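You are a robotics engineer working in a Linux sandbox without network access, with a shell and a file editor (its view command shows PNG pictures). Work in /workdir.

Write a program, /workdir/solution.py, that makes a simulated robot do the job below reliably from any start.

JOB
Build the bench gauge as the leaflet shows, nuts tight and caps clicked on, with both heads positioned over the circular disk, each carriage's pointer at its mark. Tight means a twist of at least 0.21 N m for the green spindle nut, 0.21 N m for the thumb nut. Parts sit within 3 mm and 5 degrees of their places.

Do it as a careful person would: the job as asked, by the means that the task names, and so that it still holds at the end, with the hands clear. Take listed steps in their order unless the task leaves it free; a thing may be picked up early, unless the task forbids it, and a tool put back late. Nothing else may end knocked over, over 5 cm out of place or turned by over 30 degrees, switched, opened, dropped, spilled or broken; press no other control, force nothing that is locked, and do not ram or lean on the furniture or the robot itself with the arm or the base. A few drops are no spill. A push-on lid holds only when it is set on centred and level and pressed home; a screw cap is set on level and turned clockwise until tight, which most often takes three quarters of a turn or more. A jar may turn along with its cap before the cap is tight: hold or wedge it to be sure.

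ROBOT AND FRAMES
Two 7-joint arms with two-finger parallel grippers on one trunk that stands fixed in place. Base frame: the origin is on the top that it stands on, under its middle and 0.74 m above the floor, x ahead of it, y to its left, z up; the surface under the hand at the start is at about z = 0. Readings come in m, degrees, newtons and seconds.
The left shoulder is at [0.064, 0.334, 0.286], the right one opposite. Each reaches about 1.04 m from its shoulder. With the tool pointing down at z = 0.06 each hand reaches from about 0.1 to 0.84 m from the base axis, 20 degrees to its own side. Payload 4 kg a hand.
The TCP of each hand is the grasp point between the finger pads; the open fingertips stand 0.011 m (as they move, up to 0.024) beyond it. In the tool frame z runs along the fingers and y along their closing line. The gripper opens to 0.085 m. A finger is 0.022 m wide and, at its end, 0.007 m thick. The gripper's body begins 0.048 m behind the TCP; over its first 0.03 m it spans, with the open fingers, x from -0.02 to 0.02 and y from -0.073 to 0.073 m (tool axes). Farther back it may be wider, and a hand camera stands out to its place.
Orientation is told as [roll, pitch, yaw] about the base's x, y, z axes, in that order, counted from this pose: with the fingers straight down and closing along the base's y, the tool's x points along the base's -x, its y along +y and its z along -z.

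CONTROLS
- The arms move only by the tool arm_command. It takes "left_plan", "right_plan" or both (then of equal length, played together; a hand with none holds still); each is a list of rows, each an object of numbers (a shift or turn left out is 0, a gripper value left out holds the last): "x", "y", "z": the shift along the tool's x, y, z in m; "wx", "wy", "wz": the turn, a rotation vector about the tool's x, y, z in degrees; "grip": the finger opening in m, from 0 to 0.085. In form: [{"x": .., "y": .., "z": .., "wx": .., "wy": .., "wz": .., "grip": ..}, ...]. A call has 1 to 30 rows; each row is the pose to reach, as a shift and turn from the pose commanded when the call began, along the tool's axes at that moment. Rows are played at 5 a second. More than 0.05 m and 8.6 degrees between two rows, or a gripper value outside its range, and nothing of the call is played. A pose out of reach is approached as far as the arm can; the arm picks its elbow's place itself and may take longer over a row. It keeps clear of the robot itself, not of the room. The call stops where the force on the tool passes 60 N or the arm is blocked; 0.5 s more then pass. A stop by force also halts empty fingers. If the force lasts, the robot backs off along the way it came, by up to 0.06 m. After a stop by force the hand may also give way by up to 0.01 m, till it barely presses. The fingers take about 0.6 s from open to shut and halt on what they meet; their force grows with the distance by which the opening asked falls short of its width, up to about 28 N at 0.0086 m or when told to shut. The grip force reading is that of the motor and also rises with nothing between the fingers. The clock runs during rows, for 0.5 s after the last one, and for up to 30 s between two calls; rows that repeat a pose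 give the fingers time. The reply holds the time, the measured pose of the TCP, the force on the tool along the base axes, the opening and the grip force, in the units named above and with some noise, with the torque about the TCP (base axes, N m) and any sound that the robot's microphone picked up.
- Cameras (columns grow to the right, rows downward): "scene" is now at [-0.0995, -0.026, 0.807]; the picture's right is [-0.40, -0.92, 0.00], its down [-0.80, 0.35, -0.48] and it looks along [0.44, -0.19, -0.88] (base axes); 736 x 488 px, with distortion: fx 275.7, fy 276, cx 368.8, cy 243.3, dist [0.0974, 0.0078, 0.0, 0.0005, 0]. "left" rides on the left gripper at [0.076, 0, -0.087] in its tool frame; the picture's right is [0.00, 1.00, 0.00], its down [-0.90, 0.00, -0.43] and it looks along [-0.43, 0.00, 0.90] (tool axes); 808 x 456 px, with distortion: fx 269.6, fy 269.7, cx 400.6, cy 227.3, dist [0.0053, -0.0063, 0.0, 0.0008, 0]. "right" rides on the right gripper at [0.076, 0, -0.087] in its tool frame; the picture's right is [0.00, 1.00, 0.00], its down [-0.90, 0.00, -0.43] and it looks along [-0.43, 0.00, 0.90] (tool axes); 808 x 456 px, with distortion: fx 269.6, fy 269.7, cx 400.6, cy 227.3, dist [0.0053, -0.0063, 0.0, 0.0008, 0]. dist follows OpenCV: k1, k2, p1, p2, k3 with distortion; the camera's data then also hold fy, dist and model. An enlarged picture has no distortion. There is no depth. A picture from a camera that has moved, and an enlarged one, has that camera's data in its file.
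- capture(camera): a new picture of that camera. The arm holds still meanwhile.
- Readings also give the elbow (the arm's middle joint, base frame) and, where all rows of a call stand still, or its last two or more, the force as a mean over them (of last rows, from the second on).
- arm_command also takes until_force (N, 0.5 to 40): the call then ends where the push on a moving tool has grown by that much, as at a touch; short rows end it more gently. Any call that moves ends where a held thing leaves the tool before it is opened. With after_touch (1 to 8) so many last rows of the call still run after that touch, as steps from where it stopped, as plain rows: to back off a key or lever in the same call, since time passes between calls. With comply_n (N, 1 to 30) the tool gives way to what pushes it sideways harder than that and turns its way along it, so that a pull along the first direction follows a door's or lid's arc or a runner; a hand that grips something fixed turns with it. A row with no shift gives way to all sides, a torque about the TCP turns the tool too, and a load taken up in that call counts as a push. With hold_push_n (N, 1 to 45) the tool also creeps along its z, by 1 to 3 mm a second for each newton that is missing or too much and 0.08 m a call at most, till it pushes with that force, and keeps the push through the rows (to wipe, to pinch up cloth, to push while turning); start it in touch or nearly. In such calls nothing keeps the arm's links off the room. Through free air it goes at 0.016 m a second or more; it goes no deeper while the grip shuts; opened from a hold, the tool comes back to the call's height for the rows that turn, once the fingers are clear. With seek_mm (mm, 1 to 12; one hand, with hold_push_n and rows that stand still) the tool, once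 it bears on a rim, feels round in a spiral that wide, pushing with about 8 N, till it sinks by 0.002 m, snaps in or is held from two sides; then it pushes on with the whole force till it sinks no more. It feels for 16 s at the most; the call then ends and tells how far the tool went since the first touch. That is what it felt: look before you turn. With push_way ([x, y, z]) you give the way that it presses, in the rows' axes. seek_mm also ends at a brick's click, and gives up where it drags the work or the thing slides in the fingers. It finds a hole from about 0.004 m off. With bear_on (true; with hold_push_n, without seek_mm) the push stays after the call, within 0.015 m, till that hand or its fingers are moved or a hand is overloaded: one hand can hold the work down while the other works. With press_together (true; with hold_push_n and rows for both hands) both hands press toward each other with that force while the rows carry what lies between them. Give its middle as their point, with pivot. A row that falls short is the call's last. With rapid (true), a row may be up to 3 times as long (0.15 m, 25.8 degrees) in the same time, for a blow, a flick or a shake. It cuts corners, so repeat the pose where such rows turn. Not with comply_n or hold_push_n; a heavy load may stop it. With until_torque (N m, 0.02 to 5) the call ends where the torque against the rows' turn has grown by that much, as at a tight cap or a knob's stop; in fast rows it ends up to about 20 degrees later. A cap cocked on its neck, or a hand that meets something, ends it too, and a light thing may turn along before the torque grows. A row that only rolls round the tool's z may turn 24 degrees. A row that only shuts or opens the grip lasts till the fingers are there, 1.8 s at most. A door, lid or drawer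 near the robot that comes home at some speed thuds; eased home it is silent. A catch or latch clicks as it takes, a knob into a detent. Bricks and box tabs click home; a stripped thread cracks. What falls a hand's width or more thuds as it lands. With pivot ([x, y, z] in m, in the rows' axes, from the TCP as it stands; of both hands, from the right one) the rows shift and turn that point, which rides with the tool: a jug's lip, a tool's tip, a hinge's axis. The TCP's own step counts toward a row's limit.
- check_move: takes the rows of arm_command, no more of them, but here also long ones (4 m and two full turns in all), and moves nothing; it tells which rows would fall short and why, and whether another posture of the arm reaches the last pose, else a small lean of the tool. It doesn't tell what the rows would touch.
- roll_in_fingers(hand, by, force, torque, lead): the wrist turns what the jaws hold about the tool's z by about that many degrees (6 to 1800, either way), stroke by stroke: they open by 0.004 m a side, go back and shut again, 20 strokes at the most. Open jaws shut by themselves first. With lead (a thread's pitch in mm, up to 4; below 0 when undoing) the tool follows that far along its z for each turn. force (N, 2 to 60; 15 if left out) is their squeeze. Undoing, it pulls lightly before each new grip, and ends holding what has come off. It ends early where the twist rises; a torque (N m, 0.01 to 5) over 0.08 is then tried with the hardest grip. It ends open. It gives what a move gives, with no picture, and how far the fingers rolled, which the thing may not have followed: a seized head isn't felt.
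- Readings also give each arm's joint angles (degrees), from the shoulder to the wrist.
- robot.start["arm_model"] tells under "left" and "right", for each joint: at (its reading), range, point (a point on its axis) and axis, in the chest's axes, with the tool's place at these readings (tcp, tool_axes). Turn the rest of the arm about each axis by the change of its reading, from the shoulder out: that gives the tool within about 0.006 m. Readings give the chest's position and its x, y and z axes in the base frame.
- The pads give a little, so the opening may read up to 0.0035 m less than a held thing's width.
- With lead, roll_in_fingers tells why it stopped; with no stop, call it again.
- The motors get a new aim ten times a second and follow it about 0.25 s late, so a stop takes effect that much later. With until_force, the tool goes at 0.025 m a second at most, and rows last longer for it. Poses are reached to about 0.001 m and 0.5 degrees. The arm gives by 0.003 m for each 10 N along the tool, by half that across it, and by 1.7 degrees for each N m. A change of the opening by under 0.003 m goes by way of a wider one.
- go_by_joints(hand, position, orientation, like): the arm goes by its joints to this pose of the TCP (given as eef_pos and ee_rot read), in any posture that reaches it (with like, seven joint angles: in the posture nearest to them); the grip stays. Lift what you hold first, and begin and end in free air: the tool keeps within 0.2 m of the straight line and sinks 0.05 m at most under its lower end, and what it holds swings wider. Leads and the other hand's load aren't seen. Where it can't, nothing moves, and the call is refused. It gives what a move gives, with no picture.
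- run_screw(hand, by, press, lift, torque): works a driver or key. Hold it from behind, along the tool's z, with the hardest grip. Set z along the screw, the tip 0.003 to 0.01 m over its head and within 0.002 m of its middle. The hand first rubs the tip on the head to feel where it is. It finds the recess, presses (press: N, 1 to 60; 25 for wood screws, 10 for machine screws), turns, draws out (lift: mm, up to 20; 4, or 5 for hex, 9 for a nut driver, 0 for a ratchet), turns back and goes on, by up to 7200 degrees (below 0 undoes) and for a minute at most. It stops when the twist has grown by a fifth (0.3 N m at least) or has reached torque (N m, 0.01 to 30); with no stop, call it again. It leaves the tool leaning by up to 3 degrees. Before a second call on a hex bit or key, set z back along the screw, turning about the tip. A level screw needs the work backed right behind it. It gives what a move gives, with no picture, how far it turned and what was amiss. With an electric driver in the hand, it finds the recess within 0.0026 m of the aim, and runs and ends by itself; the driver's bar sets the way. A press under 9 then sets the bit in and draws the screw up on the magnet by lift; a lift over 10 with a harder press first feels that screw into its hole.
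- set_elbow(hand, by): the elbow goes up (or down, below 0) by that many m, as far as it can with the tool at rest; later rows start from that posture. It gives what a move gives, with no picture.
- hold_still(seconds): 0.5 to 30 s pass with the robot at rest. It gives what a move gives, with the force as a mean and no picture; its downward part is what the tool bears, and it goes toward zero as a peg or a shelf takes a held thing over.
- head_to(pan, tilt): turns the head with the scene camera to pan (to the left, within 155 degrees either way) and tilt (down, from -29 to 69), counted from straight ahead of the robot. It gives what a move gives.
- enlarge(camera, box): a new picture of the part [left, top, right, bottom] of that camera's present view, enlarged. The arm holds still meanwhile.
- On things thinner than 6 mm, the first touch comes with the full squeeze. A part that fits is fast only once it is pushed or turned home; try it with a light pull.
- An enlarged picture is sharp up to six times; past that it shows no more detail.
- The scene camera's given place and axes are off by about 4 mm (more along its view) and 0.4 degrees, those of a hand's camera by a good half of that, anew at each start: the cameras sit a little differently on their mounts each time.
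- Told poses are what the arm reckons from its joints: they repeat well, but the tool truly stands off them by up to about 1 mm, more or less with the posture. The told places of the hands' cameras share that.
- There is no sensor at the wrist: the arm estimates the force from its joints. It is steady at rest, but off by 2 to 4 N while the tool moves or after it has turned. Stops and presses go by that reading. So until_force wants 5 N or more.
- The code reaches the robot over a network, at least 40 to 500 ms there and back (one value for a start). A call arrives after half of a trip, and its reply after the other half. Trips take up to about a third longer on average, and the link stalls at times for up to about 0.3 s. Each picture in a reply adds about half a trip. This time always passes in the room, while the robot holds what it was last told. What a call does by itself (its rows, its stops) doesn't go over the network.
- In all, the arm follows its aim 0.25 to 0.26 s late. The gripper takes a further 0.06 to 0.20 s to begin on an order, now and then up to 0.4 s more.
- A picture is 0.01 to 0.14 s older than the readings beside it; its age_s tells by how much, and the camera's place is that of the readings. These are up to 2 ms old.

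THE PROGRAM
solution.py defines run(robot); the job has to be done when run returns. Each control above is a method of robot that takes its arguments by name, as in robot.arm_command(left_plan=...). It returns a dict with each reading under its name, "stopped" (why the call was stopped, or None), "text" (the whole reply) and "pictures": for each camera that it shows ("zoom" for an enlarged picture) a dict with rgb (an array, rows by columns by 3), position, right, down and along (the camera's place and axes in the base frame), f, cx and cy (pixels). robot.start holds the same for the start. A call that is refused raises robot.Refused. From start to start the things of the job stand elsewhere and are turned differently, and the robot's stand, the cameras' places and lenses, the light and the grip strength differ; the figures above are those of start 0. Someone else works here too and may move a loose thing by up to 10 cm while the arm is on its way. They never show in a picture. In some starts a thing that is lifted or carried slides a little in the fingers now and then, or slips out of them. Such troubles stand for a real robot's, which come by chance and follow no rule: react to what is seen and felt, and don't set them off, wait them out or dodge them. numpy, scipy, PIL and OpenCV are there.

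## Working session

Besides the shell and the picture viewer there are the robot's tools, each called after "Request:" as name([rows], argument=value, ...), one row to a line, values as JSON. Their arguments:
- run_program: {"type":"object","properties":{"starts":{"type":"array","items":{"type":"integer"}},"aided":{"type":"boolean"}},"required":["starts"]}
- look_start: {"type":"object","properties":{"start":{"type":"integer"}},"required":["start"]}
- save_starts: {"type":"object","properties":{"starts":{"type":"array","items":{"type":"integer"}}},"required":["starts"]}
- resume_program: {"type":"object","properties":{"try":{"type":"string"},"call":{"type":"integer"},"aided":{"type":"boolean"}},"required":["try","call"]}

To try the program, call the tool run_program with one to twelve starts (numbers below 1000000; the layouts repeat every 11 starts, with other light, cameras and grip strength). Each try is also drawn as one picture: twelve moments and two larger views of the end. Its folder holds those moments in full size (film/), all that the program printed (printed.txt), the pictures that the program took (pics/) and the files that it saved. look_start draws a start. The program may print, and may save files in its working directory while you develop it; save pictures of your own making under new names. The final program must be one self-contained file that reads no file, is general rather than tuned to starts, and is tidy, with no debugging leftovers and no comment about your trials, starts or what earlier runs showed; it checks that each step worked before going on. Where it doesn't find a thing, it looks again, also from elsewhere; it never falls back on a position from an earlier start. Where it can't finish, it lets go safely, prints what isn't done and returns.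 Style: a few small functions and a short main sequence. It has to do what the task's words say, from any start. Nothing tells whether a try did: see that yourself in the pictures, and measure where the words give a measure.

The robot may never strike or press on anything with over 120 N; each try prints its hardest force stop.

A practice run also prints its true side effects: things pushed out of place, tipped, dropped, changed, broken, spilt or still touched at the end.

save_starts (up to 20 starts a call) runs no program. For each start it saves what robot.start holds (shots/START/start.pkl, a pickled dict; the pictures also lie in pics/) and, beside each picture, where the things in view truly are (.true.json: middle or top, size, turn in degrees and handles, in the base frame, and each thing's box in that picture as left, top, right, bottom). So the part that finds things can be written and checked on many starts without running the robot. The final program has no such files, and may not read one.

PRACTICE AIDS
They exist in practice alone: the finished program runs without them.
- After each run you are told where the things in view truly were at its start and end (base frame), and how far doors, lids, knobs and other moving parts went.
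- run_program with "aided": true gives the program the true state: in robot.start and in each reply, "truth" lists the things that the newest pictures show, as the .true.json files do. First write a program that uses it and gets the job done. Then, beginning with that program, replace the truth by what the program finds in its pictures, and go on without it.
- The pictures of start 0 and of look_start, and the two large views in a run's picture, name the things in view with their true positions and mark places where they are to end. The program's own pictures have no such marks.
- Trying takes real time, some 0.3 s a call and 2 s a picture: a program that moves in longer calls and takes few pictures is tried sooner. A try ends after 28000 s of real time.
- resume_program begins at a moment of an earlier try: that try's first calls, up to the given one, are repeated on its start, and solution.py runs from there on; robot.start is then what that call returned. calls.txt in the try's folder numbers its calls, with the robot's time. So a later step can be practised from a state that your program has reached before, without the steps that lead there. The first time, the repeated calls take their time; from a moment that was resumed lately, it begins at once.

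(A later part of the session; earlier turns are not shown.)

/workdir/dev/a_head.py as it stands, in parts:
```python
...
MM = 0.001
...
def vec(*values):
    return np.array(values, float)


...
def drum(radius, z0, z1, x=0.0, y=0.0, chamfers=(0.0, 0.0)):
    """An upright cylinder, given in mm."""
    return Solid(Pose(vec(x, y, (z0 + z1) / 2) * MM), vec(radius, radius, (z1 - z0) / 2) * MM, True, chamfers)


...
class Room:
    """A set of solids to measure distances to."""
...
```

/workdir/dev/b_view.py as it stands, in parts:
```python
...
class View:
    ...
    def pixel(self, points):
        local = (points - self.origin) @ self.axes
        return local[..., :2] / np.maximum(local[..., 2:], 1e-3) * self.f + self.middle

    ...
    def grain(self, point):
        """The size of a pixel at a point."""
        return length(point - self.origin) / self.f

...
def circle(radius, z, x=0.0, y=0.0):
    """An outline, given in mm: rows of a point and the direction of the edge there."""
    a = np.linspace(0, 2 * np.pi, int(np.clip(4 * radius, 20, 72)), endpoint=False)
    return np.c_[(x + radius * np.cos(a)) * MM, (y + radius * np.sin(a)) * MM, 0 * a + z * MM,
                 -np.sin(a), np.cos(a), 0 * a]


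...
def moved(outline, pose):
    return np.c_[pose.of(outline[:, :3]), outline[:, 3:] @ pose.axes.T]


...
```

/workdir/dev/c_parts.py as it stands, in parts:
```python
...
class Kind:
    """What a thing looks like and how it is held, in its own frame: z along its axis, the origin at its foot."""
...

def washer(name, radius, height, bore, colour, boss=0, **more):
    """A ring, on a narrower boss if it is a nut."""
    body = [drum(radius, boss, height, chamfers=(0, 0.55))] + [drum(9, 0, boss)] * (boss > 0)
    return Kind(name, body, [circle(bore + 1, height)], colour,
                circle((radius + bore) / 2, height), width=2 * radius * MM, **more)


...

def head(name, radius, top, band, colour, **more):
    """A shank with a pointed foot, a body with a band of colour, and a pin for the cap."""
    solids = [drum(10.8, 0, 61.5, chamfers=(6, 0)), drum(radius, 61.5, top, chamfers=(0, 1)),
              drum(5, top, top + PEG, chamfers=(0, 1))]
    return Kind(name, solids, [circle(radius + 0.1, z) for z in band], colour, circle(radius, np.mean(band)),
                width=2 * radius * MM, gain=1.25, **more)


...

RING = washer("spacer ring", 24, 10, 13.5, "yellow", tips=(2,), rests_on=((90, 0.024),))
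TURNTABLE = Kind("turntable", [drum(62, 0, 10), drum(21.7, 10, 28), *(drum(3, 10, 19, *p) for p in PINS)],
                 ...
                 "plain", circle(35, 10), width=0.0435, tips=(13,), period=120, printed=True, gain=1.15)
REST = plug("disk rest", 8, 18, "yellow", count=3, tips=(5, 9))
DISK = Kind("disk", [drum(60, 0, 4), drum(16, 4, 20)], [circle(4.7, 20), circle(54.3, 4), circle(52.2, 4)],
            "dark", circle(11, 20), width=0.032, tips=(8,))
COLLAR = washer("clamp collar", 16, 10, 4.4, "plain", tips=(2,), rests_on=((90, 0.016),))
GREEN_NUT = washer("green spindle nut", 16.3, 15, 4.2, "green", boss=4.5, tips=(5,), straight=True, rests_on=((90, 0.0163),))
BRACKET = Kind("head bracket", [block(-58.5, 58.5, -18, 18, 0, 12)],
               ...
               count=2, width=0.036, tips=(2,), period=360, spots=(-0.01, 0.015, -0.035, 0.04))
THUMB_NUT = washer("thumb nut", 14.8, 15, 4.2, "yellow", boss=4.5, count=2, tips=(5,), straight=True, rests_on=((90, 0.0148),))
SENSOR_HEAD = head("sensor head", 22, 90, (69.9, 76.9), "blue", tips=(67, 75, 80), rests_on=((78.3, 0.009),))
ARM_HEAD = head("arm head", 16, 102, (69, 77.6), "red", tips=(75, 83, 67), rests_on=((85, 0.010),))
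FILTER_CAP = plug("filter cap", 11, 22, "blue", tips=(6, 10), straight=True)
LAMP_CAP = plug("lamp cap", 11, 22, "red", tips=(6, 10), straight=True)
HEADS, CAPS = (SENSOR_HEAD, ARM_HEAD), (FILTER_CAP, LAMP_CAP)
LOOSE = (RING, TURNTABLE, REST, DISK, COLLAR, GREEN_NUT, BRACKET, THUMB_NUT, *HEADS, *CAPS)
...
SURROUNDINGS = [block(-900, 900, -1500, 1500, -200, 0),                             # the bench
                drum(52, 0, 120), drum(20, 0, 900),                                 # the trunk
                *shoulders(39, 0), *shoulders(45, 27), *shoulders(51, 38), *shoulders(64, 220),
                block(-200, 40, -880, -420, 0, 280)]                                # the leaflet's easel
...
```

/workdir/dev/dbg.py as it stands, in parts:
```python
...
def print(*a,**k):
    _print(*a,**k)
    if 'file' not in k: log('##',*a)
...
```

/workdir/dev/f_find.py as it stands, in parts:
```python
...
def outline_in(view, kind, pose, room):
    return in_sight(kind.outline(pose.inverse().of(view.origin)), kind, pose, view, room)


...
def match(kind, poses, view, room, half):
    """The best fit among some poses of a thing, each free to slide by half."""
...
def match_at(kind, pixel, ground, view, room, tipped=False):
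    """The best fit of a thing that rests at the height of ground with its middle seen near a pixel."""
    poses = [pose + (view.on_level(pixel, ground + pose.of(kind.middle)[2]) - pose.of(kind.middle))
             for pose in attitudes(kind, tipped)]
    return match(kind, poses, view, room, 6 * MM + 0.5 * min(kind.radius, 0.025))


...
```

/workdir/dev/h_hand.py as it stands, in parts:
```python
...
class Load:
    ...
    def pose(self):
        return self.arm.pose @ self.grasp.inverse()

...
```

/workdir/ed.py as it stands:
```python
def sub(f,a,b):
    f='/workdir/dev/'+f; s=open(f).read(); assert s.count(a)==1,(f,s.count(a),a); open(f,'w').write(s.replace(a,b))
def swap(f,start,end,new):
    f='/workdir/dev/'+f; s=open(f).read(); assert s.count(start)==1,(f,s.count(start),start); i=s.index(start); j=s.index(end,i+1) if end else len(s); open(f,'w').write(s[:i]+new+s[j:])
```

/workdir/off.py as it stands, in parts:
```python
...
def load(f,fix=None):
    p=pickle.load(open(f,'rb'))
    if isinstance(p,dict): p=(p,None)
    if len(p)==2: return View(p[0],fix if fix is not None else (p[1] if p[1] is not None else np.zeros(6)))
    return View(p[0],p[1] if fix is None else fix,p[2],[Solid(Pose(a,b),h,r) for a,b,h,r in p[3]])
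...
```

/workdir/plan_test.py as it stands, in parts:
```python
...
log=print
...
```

```bash
cd /workdir; cat dev/i_job.py dev/dbg.py dev/t_drop.py; cat ed.py off.py plan_test.py pt2.py
```

```text
# ---------------------------------------------------------------- the steps of the leaflet

PITCH = 1.25                            # of the studs' thread, in mm
TIGHT = 0.21                            # N m
STROKE = 72                             # the wrist rolls so far to either side of its middle


def slide_on(load, site):
    """Lower a thing till it is home, feeling for the way in where it stops short."""
    load.lower(site)
    for _ in range(2):
        if site.short(load.pose) > 1.5 * MM:
            load.feel()
    log('short', load.kind.name, (load.pose.at - site.pose.at) / MM)
    if site.short(load.pose) > max(site.entry - 4 * MM, 1.5 * MM):
        load.arm.go([above(site, load.grasp)], step=0.01)
        raise Mishap(f"the {load.kind.name} did not go on")


def rolls(begin, end):
    return [{"wz": float(angle)} for angle in np.linspace(begin, end, int(abs(end - begin) / 23) + 2)[1:]]


def spin_down(load, site, depth):
    """Run a nut down its stud by light strokes of the wrist, each about the stud's own axis."""
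    arm, width = load.arm, load.kind.width
    centre = Pose(at_height(site.pose.at, arm.aim.at[2]), tool(bearing(-arm.aim.axes[:, 0])))
    back = arm.reading("joint angles")[6] - STROKE
    begin, end, sunk = 0.0, max(back + 2 * STROKE, 48.0), 0.0
    arm.go([arm.aim + -1 * MM * UP])
    while sunk < depth:
        rows = [*rolls(0, end - begin), {"wz": float(end - begin), "grip": width + LET_GO}, *rolls(end - begin, back - begin)]
        if arm.play(rows)["stopped"]:
            return arm.reaim()
        sunk += (end - begin) / 360 * PITCH * MM
        arm.reaim(arm.aim.spun(back - begin))
        arm.go([centre.spun(back) + -sunk * UP])
        arm.grip(width - 4.5 * MM)
        begin, end = back, back + 2 * STROKE


def screw_on(load, site):
    """Set a nut on its stud and turn it till it is tight."""
    arm, name = load.arm, load.kind.name
    if not site.holds(load.pose) and (np.hypot(*load.grasp.inverse().at[:2]) > 1.2 * MM or load.grasp.tilt < 177):
        raise Mishap(f"the {name} sits askew in the fingers")
    load.lower(site, force=6)
    log('short', name, site.short(load.pose) / MM)
    if not site.holds(load.pose):
        load.feel(8)
    if not site.holds(load.pose):
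        raise Mishap(f"the {name} did not go on")
    load.fast = True
    spin_down(load, site, site.short(load.pose) - 1.2 * MM)
    for torque in (*[TIGHT + 0.07] * 3, *[TIGHT + 0.02] * 3):
        reply = arm.call("roll_in_fingers", hand=arm.side, by=400, force=15, torque=torque, lead=PITCH)
        arm.reaim()
        arm.go([Pose(at_height(site.pose.at, (site.pose @ load.grasp).at[2]), tool(bearing(-arm.aim.axes[:, 0])))])
        if "rose to the torque" in reply["text"]:
            log('short', name, site.short(load.pose) / MM)
            return nip_up(arm)
    raise Mishap(f"the {name} did not come tight")


def nip_up(arm):
    """A last slow stroke with the hardest grip, till the fingers slip on the nut."""
    if arm.reading("joint angles")[6] < -100:
        arm.go([arm.aim.spun(-60)])
    arm.grip(0)
    arm.follow([arm.aim.spun(24)], swing=3.0)


def click_on(load, site):
    """Set a cap on its pin and press it till it clicks."""
    arm = load.arm
    arm.heard.clear()
    load.lower(site, force=6)
    log('short', load.kind.name, site.short(load.pose) / MM)
    if site.short(load.pose) > 5 * MM:
        load.feel(8)
    if site.short(load.pose) > 5 * MM:
        arm.go([above(site, load.grasp)], step=0.01)
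        raise Mishap(f"the {load.kind.name} did not go on")
    load.fast, touch = True, arm.aim
    for depth, force in ((0.009, 28), (0.013, 34), (0.016, 40)):
        arm.follow([touch + -depth * UP], step=0.002, until_force=force)
        arm.go([Pose(at_height(touch.at, arm.pose.at[2] - 1 * MM), touch.axes)], step=0.004)
        log('short', load.kind.name, site.short(load.pose) / MM, arm.heard)
        if last_noise(arm) == "snap":
            return
    if site.short(load.pose) > 1.5 * MM:
        raise Mishap(f"the {load.kind.name} did not click on")


def last_noise(arm):
    """The last that was heard of a cap's catch: "snap" as it takes, "pop" as it comes off."""
    return ([None] + [word for noise in arm.heard for word in re.findall("snap|pop", noise)])[-1]


def seated(thing, site):
    turned = thing.kind.period and wrap(bearing(thing.pose.axes[:, 0]) - bearing(site.pose.axes[:, 0]), thing.kind.period)
    return site.holds(thing.pose) and abs(site.short(thing.pose)) < 2.2 * MM and max(thing.pose.tilt, abs(turned)) < 4.5


def confirm(cell, arm, thing, site):
    """Look whether a thing that was let go of sits in its place; a second view settles any doubt."""
    if thing.kind in CAPS and last_noise(arm) == "pop":
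        raise Mishap(f"the {thing.kind.name} came loose again")
    thing.pose = site.pose
    found, view = close_look(cell, arm, thing)
    log('confirm', show(found), (found.pose.at - site.pose.at) / MM)
    if found.score < SURE or apart(found.pose.at, site.pose.at) > 1.2 * MM:
        found = measure(cell, thing, [view])
        log('confirm2', show(found), (found.pose.at - site.pose.at) / MM)
    if found.score < SURE:
        cell.lose(thing, site.pose.at)
        raise Mishap(f"the {thing.kind.name} did not stay in its place")
    thing.pose = found.pose
    if not seated(thing, site):
        raise Mishap(f"the {thing.kind.name} does not sit right")


def site_on(cell, base, place, entry):
    """A level site at a place, given in mm, on a thing; one that can shift is looked at anew."""
    kind = base.kind
    view = kind is not FLANGE and cell.view(base.middle, 0.13, 0.04 + 2 * kind.radius)
    found = view and match(kind, [base.pose], view, cell.room([base]), 0.008)
    if found: log('base', show(found), (found.pose.at - base.pose.at) / MM)
    if found and found.score > SURE:
        base.pose = found.pose
    return Site(Pose(base.pose.of(vec(*place) * MM)).spun(bearing(base.pose.axes[:, 0])), entry * MM)


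def fit_part(cell, kind, base, place, entry, fasten=slide_on):
    """Fetch a part, fit it on another and check it; tries again after a mishap."""
    for _ in range(8):
        load = None
        try:
            site, thing = site_on(cell, base, place, entry), loose(cell, kind)
            if fasten is not slide_on or not seated(thing, site):
                load, site = fetch(cell, thing, site)
                if not site.holds(load.pose) and not load.carry(site):
                    raise Mishap(f"the {kind.name} sits askew in the fingers")
                fasten(load, site)
                load.release()
                arm, thing, load = load.arm, load.thing, None
                confirm(cell, arm, thing, site)
            thing.fitted = True
            thing.pose = Pose(at_height(thing.pose.at, site.pose.at[2])).spun(bearing(thing.pose.axes[:, 0]))
            return thing
        except Mishap as mishap:
            print(mishap)
            if load and load.fast:
                load.release()
            elif load:
                get_rid_of(load)
    raise Failed(f"the {kind.name} could not be fitted")


def pointer_error(cell, colour):
    """How far a carriage has to go along the rail to its mark; notes where the carriage is."""
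    carriage, = cell.all(CARRIAGES[colour])
    rail = Pose(cell.gauge.of(vec(RAIL, 0.04 * SIDES[colour], 0)), cell.gauge.axes)
    eyes = []
    for _ in range(3):
        point = (rail.of(vec(-0.05, 0, 0.15)) + carriage.pose.of(vec(0, 0, 0.15))) / 2
        view = cell.view(point + 0.03 * UP, 0.09, 0.12 + apart(rail.at, carriage.pose.at), unlike=eyes)
        if view is None:
            break
        eyes.append(view.origin)
        room = cell.room([carriage])
        mark = match(MARKS[colour], [rail], view, room, 0.03)
        found = match(carriage.kind, [Pose(carriage.pose.at, rail.axes)], view, room, 0.01)
        found = fit(carriage.kind, Pose(found.pose.at, rail.axes), [view], room, SLIDES)
        log('pointer', show(mark), show(found))
        if min(mark.score, found.score) > SURE:
            carriage.pose = found.pose
            return (mark.pose.at - found.pose.at) @ rail.axes[:, 1]
    raise Failed(f"the {colour} carriage and its mark were not seen")


def push_carriage(cell, carriage, distance):
    """Grip a carriage by its sides and slide it along the rail."""
    kind, room, shift = carriage.kind, cell.room([carriage]), distance * cell.gauge.axes[:, 1]
    opening = kind.width + 0.012
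    for arm, yaw in product(cell.arms.values(), (180, 0)):
        grip = carriage.pose @ Pose(vec(0.022, 0, kind.tips[0] * MM + tip_reach(kind.width)), tool(yaw))
        way = ascent(arm, grip.backed(0.05), opening, room)
        if way and passable(arm, [grip.backed(0.05), grip, grip + shift, (grip + shift).backed(0.05)], opening, room):
            break
    else:
        raise Failed(f"the {kind.name} is out of reach")
    cell.travel(arm, way[::-1], opening)
    arm.go([grip], step=0.008, until_force=10)
    arm.settle(grip)
    arm.grip(0)
    arm.follow([grip + shift], step=0.008, until_force=25)
    lag = ((grip + shift).at - arm.pose.at) @ unit(shift)
    if 0.3 * MM < lag < 4 * MM:
        arm.play([arm.row(arm.aim + lag * unit(shift))])
    carriage.pose = carriage.pose + (arm.pose.at - grip.at) @ unit(shift) * unit(shift)
    arm.grip(opening)
    arm.reaim()
    arm.go([arm.aim.backed(0.06)], step=0.03)


def set_carriage(cell, colour, tolerance=0.9 * MM):
    carriage, = cell.all(CARRIAGES[colour])
    for _ in range(5):
        error = pointer_error(cell, colour)
        if abs(error) < tolerance:
            return carriage
        try:
            push_carriage(cell, carriage, error)
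        except Mishap as mishap:
            print(mishap)
        tolerance += 0.2 * MM
    raise Failed(f"the {colour} carriage's pointer is not at its mark")


def build(cell):
    """The leaflet's steps in their order; yields the name of each before it is done."""
    take_stock(cell)
    spindle = Thing(FLANGE, cell.gauge.spun(180))
    yield "spacer ring"
    fit_part(cell, RING, spindle, (0, 0, 40), 78)
    yield "turntable"
    turntable = fit_part(cell, TURNTABLE, spindle, (0, 0, 50), 68)
    yield "disk rests"
    for pin in PINS:
        fit_part(cell, REST, turntable, (*pin, 10), 9)
    yield "disk"
    fit_part(cell, DISK, spindle, (0, 0, 78), 40)
    yield "clamp collar"
    fit_part(cell, COLLAR, spindle, (0, 0, 98), 20)
    yield "spindle nut"
    fit_part(cell, GREEN_NUT, spindle, (0, 0, 108), 11, screw_on)
    yield "carriages"
    carriages = [set_carriage(cell, colour) for colour in SIDES]
    yield "brackets"
    brackets = [fit_part(cell, BRACKET, carriage, (34.7, 0, 154), 21) for carriage in carriages]
    yield "thumb nuts"
    for colour, bracket in zip(SIDES, brackets):
        fit_part(cell, THUMB_NUT, bracket, (-34.7, 0, 12), 11, screw_on)
        set_carriage(cell, colour, 1.2 * MM)
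    yield "heads"
    heads = [fit_part(cell, kind, bracket, (40.8, 0, -50), 62) for kind, bracket in zip(HEADS, brackets)]
    yield "caps"
    for kind, head in zip(CAPS, heads):
        fit_part(cell, kind, head, (0, 0, head.kind.height / MM - PEG), PEG + 1, click_on)
    yield "last check of the pointers"
    for colour in SIDES:
        set_carriage(cell, colour, 1.5 * MM)


def run(robot):
    cell, step = Cell(robot), "finding the parts"
    try:
        for step in build(cell):
            log('=====', step, cell.arms['right'].reply['t'], round(time.time() - T0))
            if step == 'spacer ring': [log(show(t)) for t in cell.things]
        print("The gauge is built.")
    except (Failed, Mishap) as trouble:
        print(f"Not done: {step} and all that follows, because {trouble}.")
    except Exception: traceback.print_exc(file=LOG); print('EXC')
    for arm in cell.arms.values():
        try:
            cell.park(arm)
        except Mishap as mishap:
            print(mishap)


import pickle, time, traceback
np.set_printoptions(precision=4, suppress=True, linewidth=200)
N=[0]; T0=time.time()
_look=Arm.look
def look(self,point,span):
    v=_look(self,point,span); N[0]+=1
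    pickle.dump((v.picture,self.fix,self.bias,[(s.pose.at,s.pose.axes,s.half,s.round) for s in v.hand],point,(self.pose.at,self.pose.axes),self.reply.get('truth')),open(f'v{N[0]:03d}.pkl','wb'))
    return v
Arm.look=look
LOG=open('log.txt','w')
def log(*a): print(*a,file=LOG,flush=True)
_call=Arm.call
NC=[0]
def call(self,control,**a):
    NC[0]+=1
    try: r=_call(self,control,**a)
    except Exception as e:
        log(NC[0],self.side,control,'REFUSED',e); raise
    s=self.side
    if control=='hold_still' and a['seconds']==0.5: pass
    elif control=='enlarge': log(NC[0],s[0],'look',N[0]+1)
    elif control=='check_move': log(NC[0],s[0],'check',r['text'][:200])
    else:
        extra=[l for l in r['text'].split('\n') if not l.startswith(('t:','left_','right_','chest','head pan')) and 'joints allow' not in l and not l.startswith(('hardest','stops so'))]
        log(NC[0],s[0],control[:5],{k:v for k,v in a.items() if k in('until_force','hold_push_n','seek_mm','by')} or '','t',r['t'],np.round(self.pose.at*1000,1),r[s+'_ee_rot'],'F',r[s+'_wrist_force'],'w',r[s+'_grip_width'],'j3',r[s+'_joint angles'][2],'j7',r[s+'_joint angles'][6],'ex',r[s+'_elbow'][0],'tz',r[s+'_ft_torque'][2],[l.replace('; the commanded pose is now the measured one','').replace(' changed by as much as was asked; the commanded pose now lies on the row\'s line, as far along as the tool got','') for l in extra] or '')
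    return r
Arm.call=call
_print=print
def print(*a,**k):
    _print(*a,**k)
    if 'file' not in k: log('##',*a)
def show(t): return f'{t.kind.name} {np.round(t.pose.at*1000,1)} yaw {bearing(t.pose.axes[:,0]):.1f} tilt {t.pose.tilt:.1f} s {t.score:.2f}'
_ls=least_squares
def least_squares(f,x,**k):
    r=_ls(f,x,**k); log('calib',r.x*1000,np.round(r.fun[:-7],1)); return r


def build(cell):
    take_stock(cell)
    yield "spacer ring"
    rng = np.random.default_rng(1)
    for thing in [t for t in cell.things if t.kind in (REST, COLLAR, GREEN_NUT, THUMB_NUT, *CAPS, BRACKET, RING)]:
        try:
            if thing.pose.at[0] < 0.2: continue
            sites = free_sites(cell, thing, thing.pose.at)
            taken = take(cell, thing, plans(cell, thing, sites))
            if not taken: continue
            load, site = taken
            arm = load.arm
            arm.go([arm.aim + rng.uniform(0.12, 0.24) * UP], step=0.035)
            d = unit(at_height(vec(0.33, np.clip(thing.pose.at[1], -0.6, 0.12), 0) - arm.aim.at, 0) + 0.01 * X) if not -0.45 < thing.pose.at[1] < 0 else Y
            arm.go([arm.aim + -0.05 * d], step=0.035)
            rows = [dict(arm.row(arm.aim + 0.025 * k * d), **({'grip': thing.kind.width + 0.003} if k >= 2 else {})) for k in range(1, 5)]
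            arm.play(rows); arm.reaim(); arm.grip(OPEN)
            cell.lose(thing, arm.pose.at)
            try: hunt(cell, thing.kind)
            except Failed as e: print(e); continue
            print('found', show(cell.things[-1]), N[0])
        except Mishap as m:
            print(m)
def sub(f,a,b):
    f='/workdir/dev/'+f; s=open(f).read(); assert s.count(a)==1,(f,s.count(a),a); open(f,'w').write(s.replace(a,b))
def swap(f,start,end,new):
    f='/workdir/dev/'+f; s=open(f).read(); assert s.count(start)==1,(f,s.count(start),start); i=s.index(start); j=s.index(end,i+1) if end else len(s); open(f,'w').write(s[:i]+new+s[j:])
import pickle,glob,sys,time,json
src=''.join(open(f).read() for f in sorted(glob.glob('/workdir/dev/[a-k]_*.py')))
exec(src)
np.set_printoptions(precision=4, suppress=True, linewidth=200)
def load(f,fix=None):
    p=pickle.load(open(f,'rb'))
    if isinstance(p,dict): p=(p,None)
    if len(p)==2: return View(p[0],fix if fix is not None else (p[1] if p[1] is not None else np.zeros(6)))
    return View(p[0],p[1] if fix is None else fix,p[2],[Solid(Pose(a,b),h,r) for a,b,h,r in p[3]])
def draw(v,outline,img=None,col=(255,0,255)):
    im=cv2.convertScaleAbs(v.rgb[:,:,::-1].copy(),alpha=min(2.5,235/np.percentile(v.rgb,99))) if img is None else img
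    for u in v.pixel(outline[:,:3]):
        if np.abs(u).max()<2000: cv2.circle(im,(int(u[0]*16),int(u[1]*16)),16,col,-1,cv2.LINE_AA,4)
    return im
from mont import mont
exec(open('off.py').read())
def show(t): return f'{t.kind.name} {np.round(t.pose.at*1000,1)} yaw {bearing(t.pose.axes[:,0]):.1f} tilt {t.pose.tilt:.1f} s {t.score:.2f}'
log=print
NAMES={'brass spacer ring':RING,'small turntable':TURNTABLE,'disk rest':REST,'small circular disk':DISK,'clamp collar':COLLAR,'green spindle nut':GREEN_NUT,'head bracket':BRACKET,'thumb nut':THUMB_NUT,'small sensor head':SENSOR_HEAD,'small arm head':ARM_HEAD,'filter cap':FILTER_CAP,'lamp cap':LAMP_CAP}
class Rb: start=pickle.load(open('/workdir/shots/0/start.pkl','rb'))
def cellfor(yc):
    c=Cell(Rb); c.gauge=Pose(vec(.3245,yc,0))
    for col,s in SIDES.items(): c.things.append(Thing(CARRIAGES[col],Pose(vec(.2485,yc+s*0.04,0)),1,True))
    return c
def on(g,x,y,z,e): return Site(Pose(g.of(vec(x,y,z)*MM)),e*MM)
def tr(kind,x,y,yaw,yc,site,tilt=0):
    c=cellfor(yc)
    foot=dict(kind.rests_on).get(tilt,0)
    t=Thing(kind,Pose(vec(x,y,foot),turn(UP,yaw)@turn(Y,tilt))); c.things.append(t)
    if kind is REST:
        for k in c.things[:2]: k.pose=k.pose+np.sign(k.pose.at[1]-yc)*0.095*Y
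    g=c.gauge; s={'rest':on(g,-48.5,0,60,9),'br':on(g,-41.3,-40,155,20),'nut':on(g,-76,-40,167,10),'head':on(g,0,-40,105,62),'cap':on(g,0,-40,205,10)}[site]
    t0=time.time(); p=next(plans(c,t,[s],kind.straight),None); how='direct'
    if p is None: p=next(plans(c,t,free_sites(c,t,t.pose.at)),None); how='reloc'
    if p is None and kind.rests_on: p=next(plans(c,t,free_sites(c,t,t.pose.at,kind.rests_on[0][0],0.011)),None); how='lay'
    if p is None: print(kind.name,x,y,'NONE',round(time.time()-t0,1)); return
    g=p.grip; e=p.site.pose@p.grasp
    print(kind.name,x,y,how,p.arm.side,'lean',round(180-p.grasp.tilt),'grasp',np.round(p.grasp.at*1000),'yaw',round(bearing(g.axes[:,1])-90),'->',round(bearing(e.axes[:,1])-90),round(p.opening,3),'skew',p.skew.at[1].round(3),round(p.skew.tilt),'gap',round(1000*c.room().distance(g.of(hand_points(round(p.opening,3))[1])).min()),'legs',len(p.approach),len(p.way),round(time.time()-t0,1))
if __name__=='__main__':
  for a in [(.138,-.385,90,-.22),(.131,-.166,84,-.22),(.131,-.166,264,-.22)]: tr(BRACKET,*a,'br')
  for a in [(.083,-.247,0,-.22),(.152,-.256,0,-.27),(.084,-.404,0,-.27),(.145,-.262,0,-.22),(.096,-.241,0,-.22)]: tr(REST,*a,'rest')
  tr(THUMB_NUT,.146,-.127,0,-.22,'nut');tr(THUMB_NUT,.453,.233,0,-.17,'nut');tr(THUMB_NUT,.152,-.042,0,-.22,'nut')
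  tr(SENSOR_HEAD,.247,.256,140,-.22,'head',78.3)
  tr(REST,.4,-.5,30,-.22,'rest',90);tr(REST,.4,-.5,30,-.22,'rest',180);tr(LAMP_CAP,.45,-.3,30,-.22,'cap',90)
__name__='x'
exec(open('plan_test.py').read())
def alls(kind,x,y,yaw,yc):
    c=cellfor(yc); t=Thing(kind,Pose(vec(x,y,0)).spun(yaw)); c.things.append(t)
    for k in c.things[:2]: k.pose=k.pose+np.sign(k.pose.at[1]-yc)*0.095*Y
    print(kind.name,x,y)
    for how,sites in (('direct',[on(c.gauge,-48.5,0,60,9)]),('reloc',free_sites(c,t,t.pose.at))):
      t0=time.time()
      for p in islice(plans(c,t,sites),7):
        g=p.grip; f,b=hand_points(round(p.opening,3)); pts=g.of(np.vstack([f,b]))
        print('  ',how,p.arm.side,'lean',round(180-p.grasp.tilt),'yaw',round(bearing(g.axes[:,1])-90),round(p.opening,3),'skew',p.skew.at[1].round(3),round(p.skew.tilt),'sh',round(1000*np.hypot(*(pts-vec(.064,-.334,0)).T[:2]).min()),round(time.time()-t0,1))
for a in [(.130,-.364,0,-.22),(.145,-.262,0,-.22),(.152,-.256,0,-.27),(.084,-.404,0,-.27)]: alls(REST,*a)
```

```bash
cd /workdir; ls runs | tail -12; for d in runs/024*; do echo $d; ls $d | grep -v '^v[0-9]' | tr '\n' ' '; echo; grep -h '##' $d/log.txt | head -30; done; cat crop.py; cat vv.py
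```

```text
022_start6
022_start7
022_start8
022_start9
023_start0
023_start1
023_start2
023_start3
024_start0
024_start1
024_start3
024_start7
runs/024_start0
calls.txt film film.png log.txt pics printed.txt solution.py 
## found thumb nut [436.3 247.6   0. ] yaw 0.0 tilt 0.0 s 0.75 26
## found head bracket [ 300.5 -617.     0. ] yaw -45.7 tilt 0.0 s 0.85 28
## found spacer ring [ 481.5 -219.     0. ] yaw 0.0 tilt 0.0 s 0.72 30
## found thumb nut [302.  132.8   0. ] yaw 0.0 tilt 0.0 s 0.86 32
## the fingers did not get the disk rest
## found green spindle nut [ 474.1 -126.1    0. ] yaw 0.0 tilt 0.0 s 0.75 35
## found disk rest [ 277.7 -392.5   17.8] yaw 0.0 tilt 0.0 s 0.62 37
## found filter cap [447.7 -79.2  -0. ] yaw 0.0 tilt 0.0 s 0.69 39
## found clamp collar [482.3 -28.8   0. ] yaw 0.0 tilt 0.0 s 0.72 41
## found lamp cap [ 438.1 -308.9   -0. ] yaw 0.0 tilt 0.0 s 0.41 43
## The gauge is built.
runs/024_start1
calls.txt film film.png log.txt pics printed.txt solution.py 
## found green spindle nut [ 465.1 -193.3    0. ] yaw 0.0 tilt 0.0 s 0.82 24
## found thumb nut [327.3 232.1  14.8] yaw 0.0 tilt 0.0 s 0.63 26
## found spacer ring [ 240.  -539.4    0. ] yaw 0.0 tilt 0.0 s 0.82 28
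## found disk rest [ 435.5 -536.1    0. ] yaw 0.0 tilt 0.0 s 0.77 30
## found thumb nut [257.9 316.7   0. ] yaw 0.0 tilt 0.0 s 0.61 33
## found disk rest [ 196.  -686.3    0. ] yaw 0.0 tilt 0.0 s 0.72 35
## found clamp collar [ 307.2 -455.     0. ] yaw 0.0 tilt 0.0 s 0.74 37
## found disk rest [ 432.1 -536.1   17.8] yaw 0.0 tilt 0.0 s 0.71 39
## found lamp cap [ 473.3 -390.7   -0. ] yaw 0.0 tilt 0.0 s 0.71 41
## found filter cap [484.9 -71.6  -0. ] yaw 0.0 tilt 0.0 s 0.66 43
## The gauge is built.
runs/024_start3
calls.txt film film.png log.txt pics printed.txt solution.py 
## found green spindle nut [440.7 -62.4   0. ] yaw 0.0 tilt 0.0 s 0.70 26
## found spacer ring [ 428.1 -451.4    0. ] yaw 0.0 tilt 0.0 s 0.77 28
## found thumb nut [262.9  86.6   0. ] yaw 0.0 tilt 0.0 s 0.83 30
## found clamp collar [ 432.4 -535.2    0. ] yaw 0.0 tilt 0.0 s 0.72 32
## found thumb nut [341.3 203.3   0. ] yaw 0.0 tilt 0.0 s 0.71 34
## the disk rest is not where it was
## found lamp cap [ 463.5 -359.5   -0. ] yaw 0.0 tilt 0.0 s 0.59 37
## found filter cap [476.8 -52.9  -0. ] yaw 0.0 tilt 0.0 s 0.69 39
## The gauge is built.
runs/024_start7
calls.txt film film.png log.txt pics printed.txt solution.py 
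## found thumb nut [239.1  36.7   0. ] yaw 0.0 tilt 0.0 s 0.79 26
## found spacer ring [ 475.3 -327.3    0. ] yaw 0.0 tilt 0.0 s 0.80 28
## found thumb nut [227.8 197.6   0. ] yaw 0.0 tilt 0.0 s 0.82 30
## the fingers did not get the disk rest
## found disk rest [ 188.7 -469.2    0. ] yaw 0.0 tilt 0.0 s 0.76 40
## found disk rest [ 300.4 -478.9    0. ] yaw 0.0 tilt 0.0 s 0.76 42
## found lamp cap [ 453.3 -428.7   -0. ] yaw 0.0 tilt 0.0 s 0.72 44
## found filter cap [435.  -82.9  -0. ] yaw 0.0 tilt 0.0 s 0.63 46
## found clamp collar [ 422.7 -468.6    0. ] yaw 0.0 tilt 0.0 s 0.74 48
## The gauge is built.
exec(open('off.py').read())
# crop.py run:view:x:y:z ...
ims=[]
for a in sys.argv[1:]:
    r,n,x,y,z=a.split(':'); v=load(f'runs/{r}/v{int(n):03d}.pkl'); p=vec(float(x),float(y),float(z)); u=v.pixel(p); h=int(0.035/v.grain(p))
    im=cv2.getRectSubPix(v.rgb,(2*h,2*h),tuple(map(float,u)))[:,:,::-1]
    im=cv2.resize(im,(330,330),interpolation=cv2.INTER_CUBIC); cv2.putText(im,a[4:],(4,16),0,.5,(0,255,255),1); ims.append(im)
while len(ims)%4: ims.append(0*ims[0])
cv2.imwrite('view/m.png',np.vstack([np.hstack(ims[i:i+4]) for i in range(0,len(ims),4)]))
import sys
exec(open('/workdir/off.py').read())
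d=sys.argv[1]; cols=int(sys.argv[2]); sc=float(sys.argv[3])
ims=[]
for n in sys.argv[4:]:
    v=load(f'{d}/v{int(n):03d}.pkl'); im=draw(v,np.zeros((0,6))); cv2.putText(im,n,(5,25),0,0.9,(0,255,255),2); ims.append(im)
mont(ims,'view/m.png',cols,sc,gain=False)
```

```bash
cd /workdir; cp -r dev old/dev_024; cat > /tmp/e1.py <<'EOF'
exec(open('/workdir/ed.py').read())
swap('c_parts.py','def washer(','def head(','''def washer(name, radius, height, bore, colour, **more):
    return Kind(name, [drum(radius, 0, height, chamfers=(0, 0.55))], [circle(bore + 1, height)], colour,
                circle((radius + bore) / 2, height), width=2 * radius * MM, tips=(2,), rests_on=((90, radius * MM),), **more)


def nut(name, radius, colour, **more):
    """A knurled ring on a narrower boss."""
    return Kind(name, [drum(radius, 4.5, 15, chamfers=(0, 0.55)), drum(9, 0, 4.5)], [circle(5.2, 15), circle(4.6, 0)], colour,
                np.vstack([circle(radius - 4, 15), circle(radius - 3, 4.5)]), width=2 * radius * MM, tips=(5,), straight=True,
                rests_on=((90, radius * MM), (180, 15 * MM)), **more)


def plug(name, radius, height, hole, colour, **more):
    """A drum with a hole in its foot."""
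    return Kind(name, [drum(radius, 0, height, chamfers=(0, 1.2))], [circle(hole, 0)], colour,
                np.vstack([circle(radius / 2, height), circle(radius, height / 2)]), width=2 * radius * MM,
                tips=(height // 4 + 1, height // 4 + 5), rests_on=((90, radius * MM), (180, height * MM)), **more)


''')
sub('c_parts.py','"yellow", tips=(2,), rests_on=((90, 0.024),))','"yellow")')
sub('c_parts.py','plug("disk rest", 8, 18, "yellow", count=3, tips=(5, 9))','plug("disk rest", 8, 18, 3.5, "yellow", count=3)')
sub('c_parts.py','"plain", tips=(2,), rests_on=((90, 0.016),))','"plain")')
sub('c_parts.py','washer("green spindle nut", 16.3, 15, 4.2, "green", boss=4.5, tips=(5,), straight=True, rests_on=((90, 0.0163),))','nut("green spindle nut", 16.3, "green")')
sub('c_parts.py','washer("thumb nut", 14.8, 15, 4.2, "yellow", boss=4.5, count=2, tips=(5,), straight=True, rests_on=((90, 0.0148),))','nut("thumb nut", 14.8, "yellow", count=2)')
sub('c_parts.py','plug("filter cap", 11, 22, "blue", tips=(6, 10), straight=True)','plug("filter cap", 11, 22, 5.5, "blue", straight=True)')
sub('c_parts.py','plug("lamp cap", 11, 22, "red", tips=(6, 10), straight=True)','plug("lamp cap", 11, 22, 5.5, "red", straight=True)')
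EOF
python /tmp/e1.py
cat > t8.py <<'EOF'
__name__='x'
exec(open('plan_test.py').read())
import re as _re
KN={k.name:k for k in LOOSE}
room=Room(SURROUNDINGS)
def both(f,kind,p):
    v=load(f); px=v.pixel(p+kind.middle); g=p[2] if p[2]>0.02 else 0
    up=match_at(kind,px,g,v,room); tp=match_at(kind,px,g,v,room,True)
    return up,tp
if sys.argv[1]=='024':
  for d in sorted(glob.glob('runs/024*')):
    for l in open(d+'/log.txt'):
        m=_re.match(r'## found (.*) \[(.*)\].* (\d+)$',l)
        if m and KN[m[1]].rests_on:
            p=vec(*map(float,m[2].split()))*MM; up,tp=both(f'{d}/v{int(m[3]):03d}.pkl',KN[m[1]],p)
            print(d[-6:],m[3],m[1],np.round(p*1000),round(up.score,2),round(tp.score,2),round(tp.pose.tilt),'<<<' if tp.score>up.score else '')
else:
  for d in sorted(glob.glob('runs/022*')):
    n=0; out=[]
    for l in open(d+'/log.txt'):
        m=_re.match(r'\d+ . look (\d+)',l)
        if m: n=int(m[1])
        m=_re.match(r'take (.*?) \[(.*?)\].* s ([\d.]+) was',l)
        if m and KN[m[1]].rests_on and KN[m[1]].height<0.03 and float(m[3])>0.4:
            p=vec(*map(float,m[2].split()))*MM; up,tp=both(f'{d}/v{n:03d}.pkl',KN[m[1]],p)
            out.append(f'{m[1].split()[-1]}{n} {up.score:.2f}/{tp.score:.2f}/{tp.pose.tilt:.0f}'+('<<<' if tp.score>up.score-0.05 else ''))
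    print(d[-7:],'  '.join(out))
EOF
python t8.py 024 & python t8.py 022 > /tmp/o22; wait; cat /tmp/o22
```

```text
start0 26 thumb nut [436. 248.   0.] 0.75 0.65 180 
start0 30 spacer ring [ 482. -219.    0.] 0.72 0.16 90 
start0 32 thumb nut [302. 133.   0.] 0.86 0.58 180 
start0 35 green spindle nut [ 474. -126.    0.] 0.75 0.52 180 
start0 37 disk rest [ 278. -392.   18.] 0.71 0.59 180 
start0 39 filter cap [448. -79.  -0.] 0.69 0.34 180 
start0 41 clamp collar [482. -29.   0.] 0.72 0.35 90 
start0 43 lamp cap [ 438. -309.   -0.] 0.41 0.3 180 
start1 24 green spindle nut [ 465. -193.    0.] 0.82 0.56 180 
start1 26 thumb nut [327. 232.  15.] 0.74 0.53 180 
start1 28 spacer ring [ 240. -539.    0.] 0.82 0.13 90 
start1 30 disk rest [ 436. -536.    0.] 0.77 0.66 180 
start1 33 thumb nut [258. 317.   0.] 0.61 0.62 180 <<<
start1 35 disk rest [ 196. -686.    0.] 0.72 0.64 180 
start1 37 clamp collar [ 307. -455.    0.] 0.74 0.23 90 
start1 39 disk rest [ 432. -536.   18.] 0.76 0.66 180 
start1 41 lamp cap [ 473. -391.   -0.] 0.71 0.46 180 
start1 43 filter cap [485. -72.  -0.] 0.66 0.26 180 
start3 26 green spindle nut [441. -62.   0.] 0.7 0.66 180 
start3 28 spacer ring [ 428. -451.    0.] 0.77 0.13 90 
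start3 30 thumb nut [263.  87.   0.] 0.83 0.56 180 
start3 32 clamp collar [ 432. -535.    0.] 0.72 0.22 90 
start3 34 thumb nut [341. 203.   0.] 0.71 0.65 180 
start3 37 lamp cap [ 464. -360.   -0.] 0.59 0.23 180 
start3 39 filter cap [477. -53.  -0.] 0.69 0.46 180 
start7 26 thumb nut [239.  37.   0.] 0.79 0.71 180 
start7 28 spacer ring [ 475. -327.    0.] 0.8 0.1 90 
start7 30 thumb nut [228. 198.   0.] 0.82 0.59 180 
start7 40 disk rest [ 189. -469.    0.] 0.0 0.0 90 
start7 42 disk rest [ 300. -479.    0.] 0.76 0.68 180 
start7 44 lamp cap [ 453. -429.   -0.] 0.72 0.54 180 
start7 46 filter cap [435. -83.  -0.] 0.63 0.25 180 
start7 48 clamp collar [ 423. -469.    0.] 0.74 0.27 90 
_start0 ring23 0.63/0.18/90  rest31 0.84/0.62/180  rest35 0.77/0.61/180  rest39 0.81/0.60/180  collar45 0.65/0.17/90  nut48 0.60/0.31/180  nut67 0.63/0.30/180  nut72 0.60/0.31/180  cap89 0.77/0.50/180  cap93 0.78/0.46/180
_start1 ring23 0.66/0.15/90  ring25 0.68/0.19/90  rest32 0.79/0.58/180  rest37 0.74/0.63/180  rest41 0.80/0.65/180  collar47 0.66/0.17/90  nut50 0.57/0.27/180  nut68 0.56/0.29/180  nut73 0.59/0.33/180  cap107 0.73/0.49/180  cap111 0.73/0.59/180
start10 ring24 0.62/0.19/90  rest32 0.82/0.57/180  rest37 0.80/0.56/180  rest41 0.83/0.60/180  collar47 0.67/0.21/90  nut50 0.60/0.30/180  nut66 0.60/0.31/180  nut71 0.57/0.32/180  nut73 0.62/0.32/180  cap91 0.73/0.50/180  cap95 0.82/0.43/180
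_start2 ring23 0.61/0.15/90  rest31 0.79/0.57/180  rest35 0.76/0.51/180  rest39 0.77/0.33/90  collar47 0.65/0.15/90  nut50 0.56/0.29/180  nut67 0.59/0.29/180  nut72 0.59/0.29/180  cap89 0.70/0.58/180  cap93 0.68/0.40/180
_start3 ring25 0.62/0.13/90  rest33 0.79/0.62/180  rest37 0.78/0.60/180  rest41 0.78/0.63/180  collar47 0.61/0.14/90  nut50 0.57/0.27/180
_start4 ring25 0.65/0.18/90  rest33 0.86/0.61/180  rest37 0.81/0.61/180  rest41 0.80/0.61/180  collar47 0.65/0.15/90  nut50 0.60/0.27/180  nut66 0.59/0.30/180  nut71 0.60/0.32/180  cap88 0.77/0.55/180  cap92 0.79/0.45/180
_start5 ring25 0.62/0.13/90  rest32 0.77/0.61/180  rest36 0.77/0.58/180  rest40 0.79/0.55/180  collar46 0.63/0.15/90  nut49 0.58/0.24/180  nut71 0.55/0.28/180  nut76 0.55/0.30/180  cap93 0.71/0.46/180  cap97 0.71/0.54/180
_start6 ring23 0.66/0.21/90  rest31 0.82/0.59/180
_start7 ring25 0.70/0.17/90  ring27 0.70/0.21/90  rest35 0.85/0.65/180  rest43 0.81/0.62/180  rest47 0.82/0.67/180  collar54 0.63/0.19/90  nut57 0.58/0.28/180  nut74 0.63/0.34/180  nut79 0.57/0.29/180  cap96 0.77/0.49/180  cap100 0.79/0.65/180
_start8 ring32 0.67/0.24/90  rest39 0.76/0.62/180  rest43 0.80/0.62/180  rest47 0.79/0.41/90  collar53 0.65/0.19/90  nut56 0.60/0.30/180  nut73 0.63/0.31/180  nut78 0.53/0.21/90  nut80 0.63/0.32/180  cap97 0.75/0.53/180  cap101 0.78/0.51/180
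_start9 ring23 0.65/0.16/90  rest31 0.82/0.58/180  rest33 0.78/0.59/180  rest37 0.77/0.44/90  rest42 0.78/0.63/180  collar48 0.67/0.20/90  nut51 0.57/0.28/180  nut67 0.60/0.33/180  nut72 0.57/0.29/180  cap90 0.74/0.50/180  cap94 0.73/0.44/180
```

```bash
cd /workdir; cat > t9.py <<'EOF'
__name__='x'
exec(open('plan_test.py').read())
room=Room(SURROUNDINGS)
ims=[]
def crop(v,p,ol,txt):
    u=v.pixel(p); h=int(0.024/v.grain(p)); s=330/(2*h)
    im=cv2.getRectSubPix(v.rgb,(2*h,2*h),tuple(map(float,u)))[:,:,::-1]
    im=cv2.convertScaleAbs(cv2.resize(im,(330,330),interpolation=cv2.INTER_CUBIC),alpha=min(2.5,245/np.percentile(im,99)))
    a=im.copy()
    for q in v.pixel(ol[:,:3]): cv2.circle(im,tuple(np.int32(((q-u+h)*s)*16)),20,(255,0,255),-1,cv2.LINE_AA,4)
    cv2.putText(im,txt,(4,16),0,.5,(0,255,255),1); return [a,im]
for r,n,kind,x,y in [(0,43,LAMP_CAP,438,-309),(0,26,THUMB_NUT,436,248),(1,33,THUMB_NUT,258,317),(3,26,GREEN_NUT,441,-62),(3,34,THUMB_NUT,341,203),(7,26,THUMB_NUT,239,37)]:
    v=load(f'runs/024_start{r}/v{n:03d}.pkl'); p=vec(x,y,0)*MM
    t=match_at(kind,v.pixel(p+kind.middle),0,v,room,True)
    ims+=crop(v,p+kind.middle,moved(outline_in(v,kind,t.pose,room)[0],t.pose),f'{r}:{n} {t.score:.2f}')
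cv2.imwrite('view/m.png',np.vstack([np.hstack(ims[i:i+4]) for i in range(0,len(ims),4)]))
EOF
python t9.py
```

```text
(no output)
```

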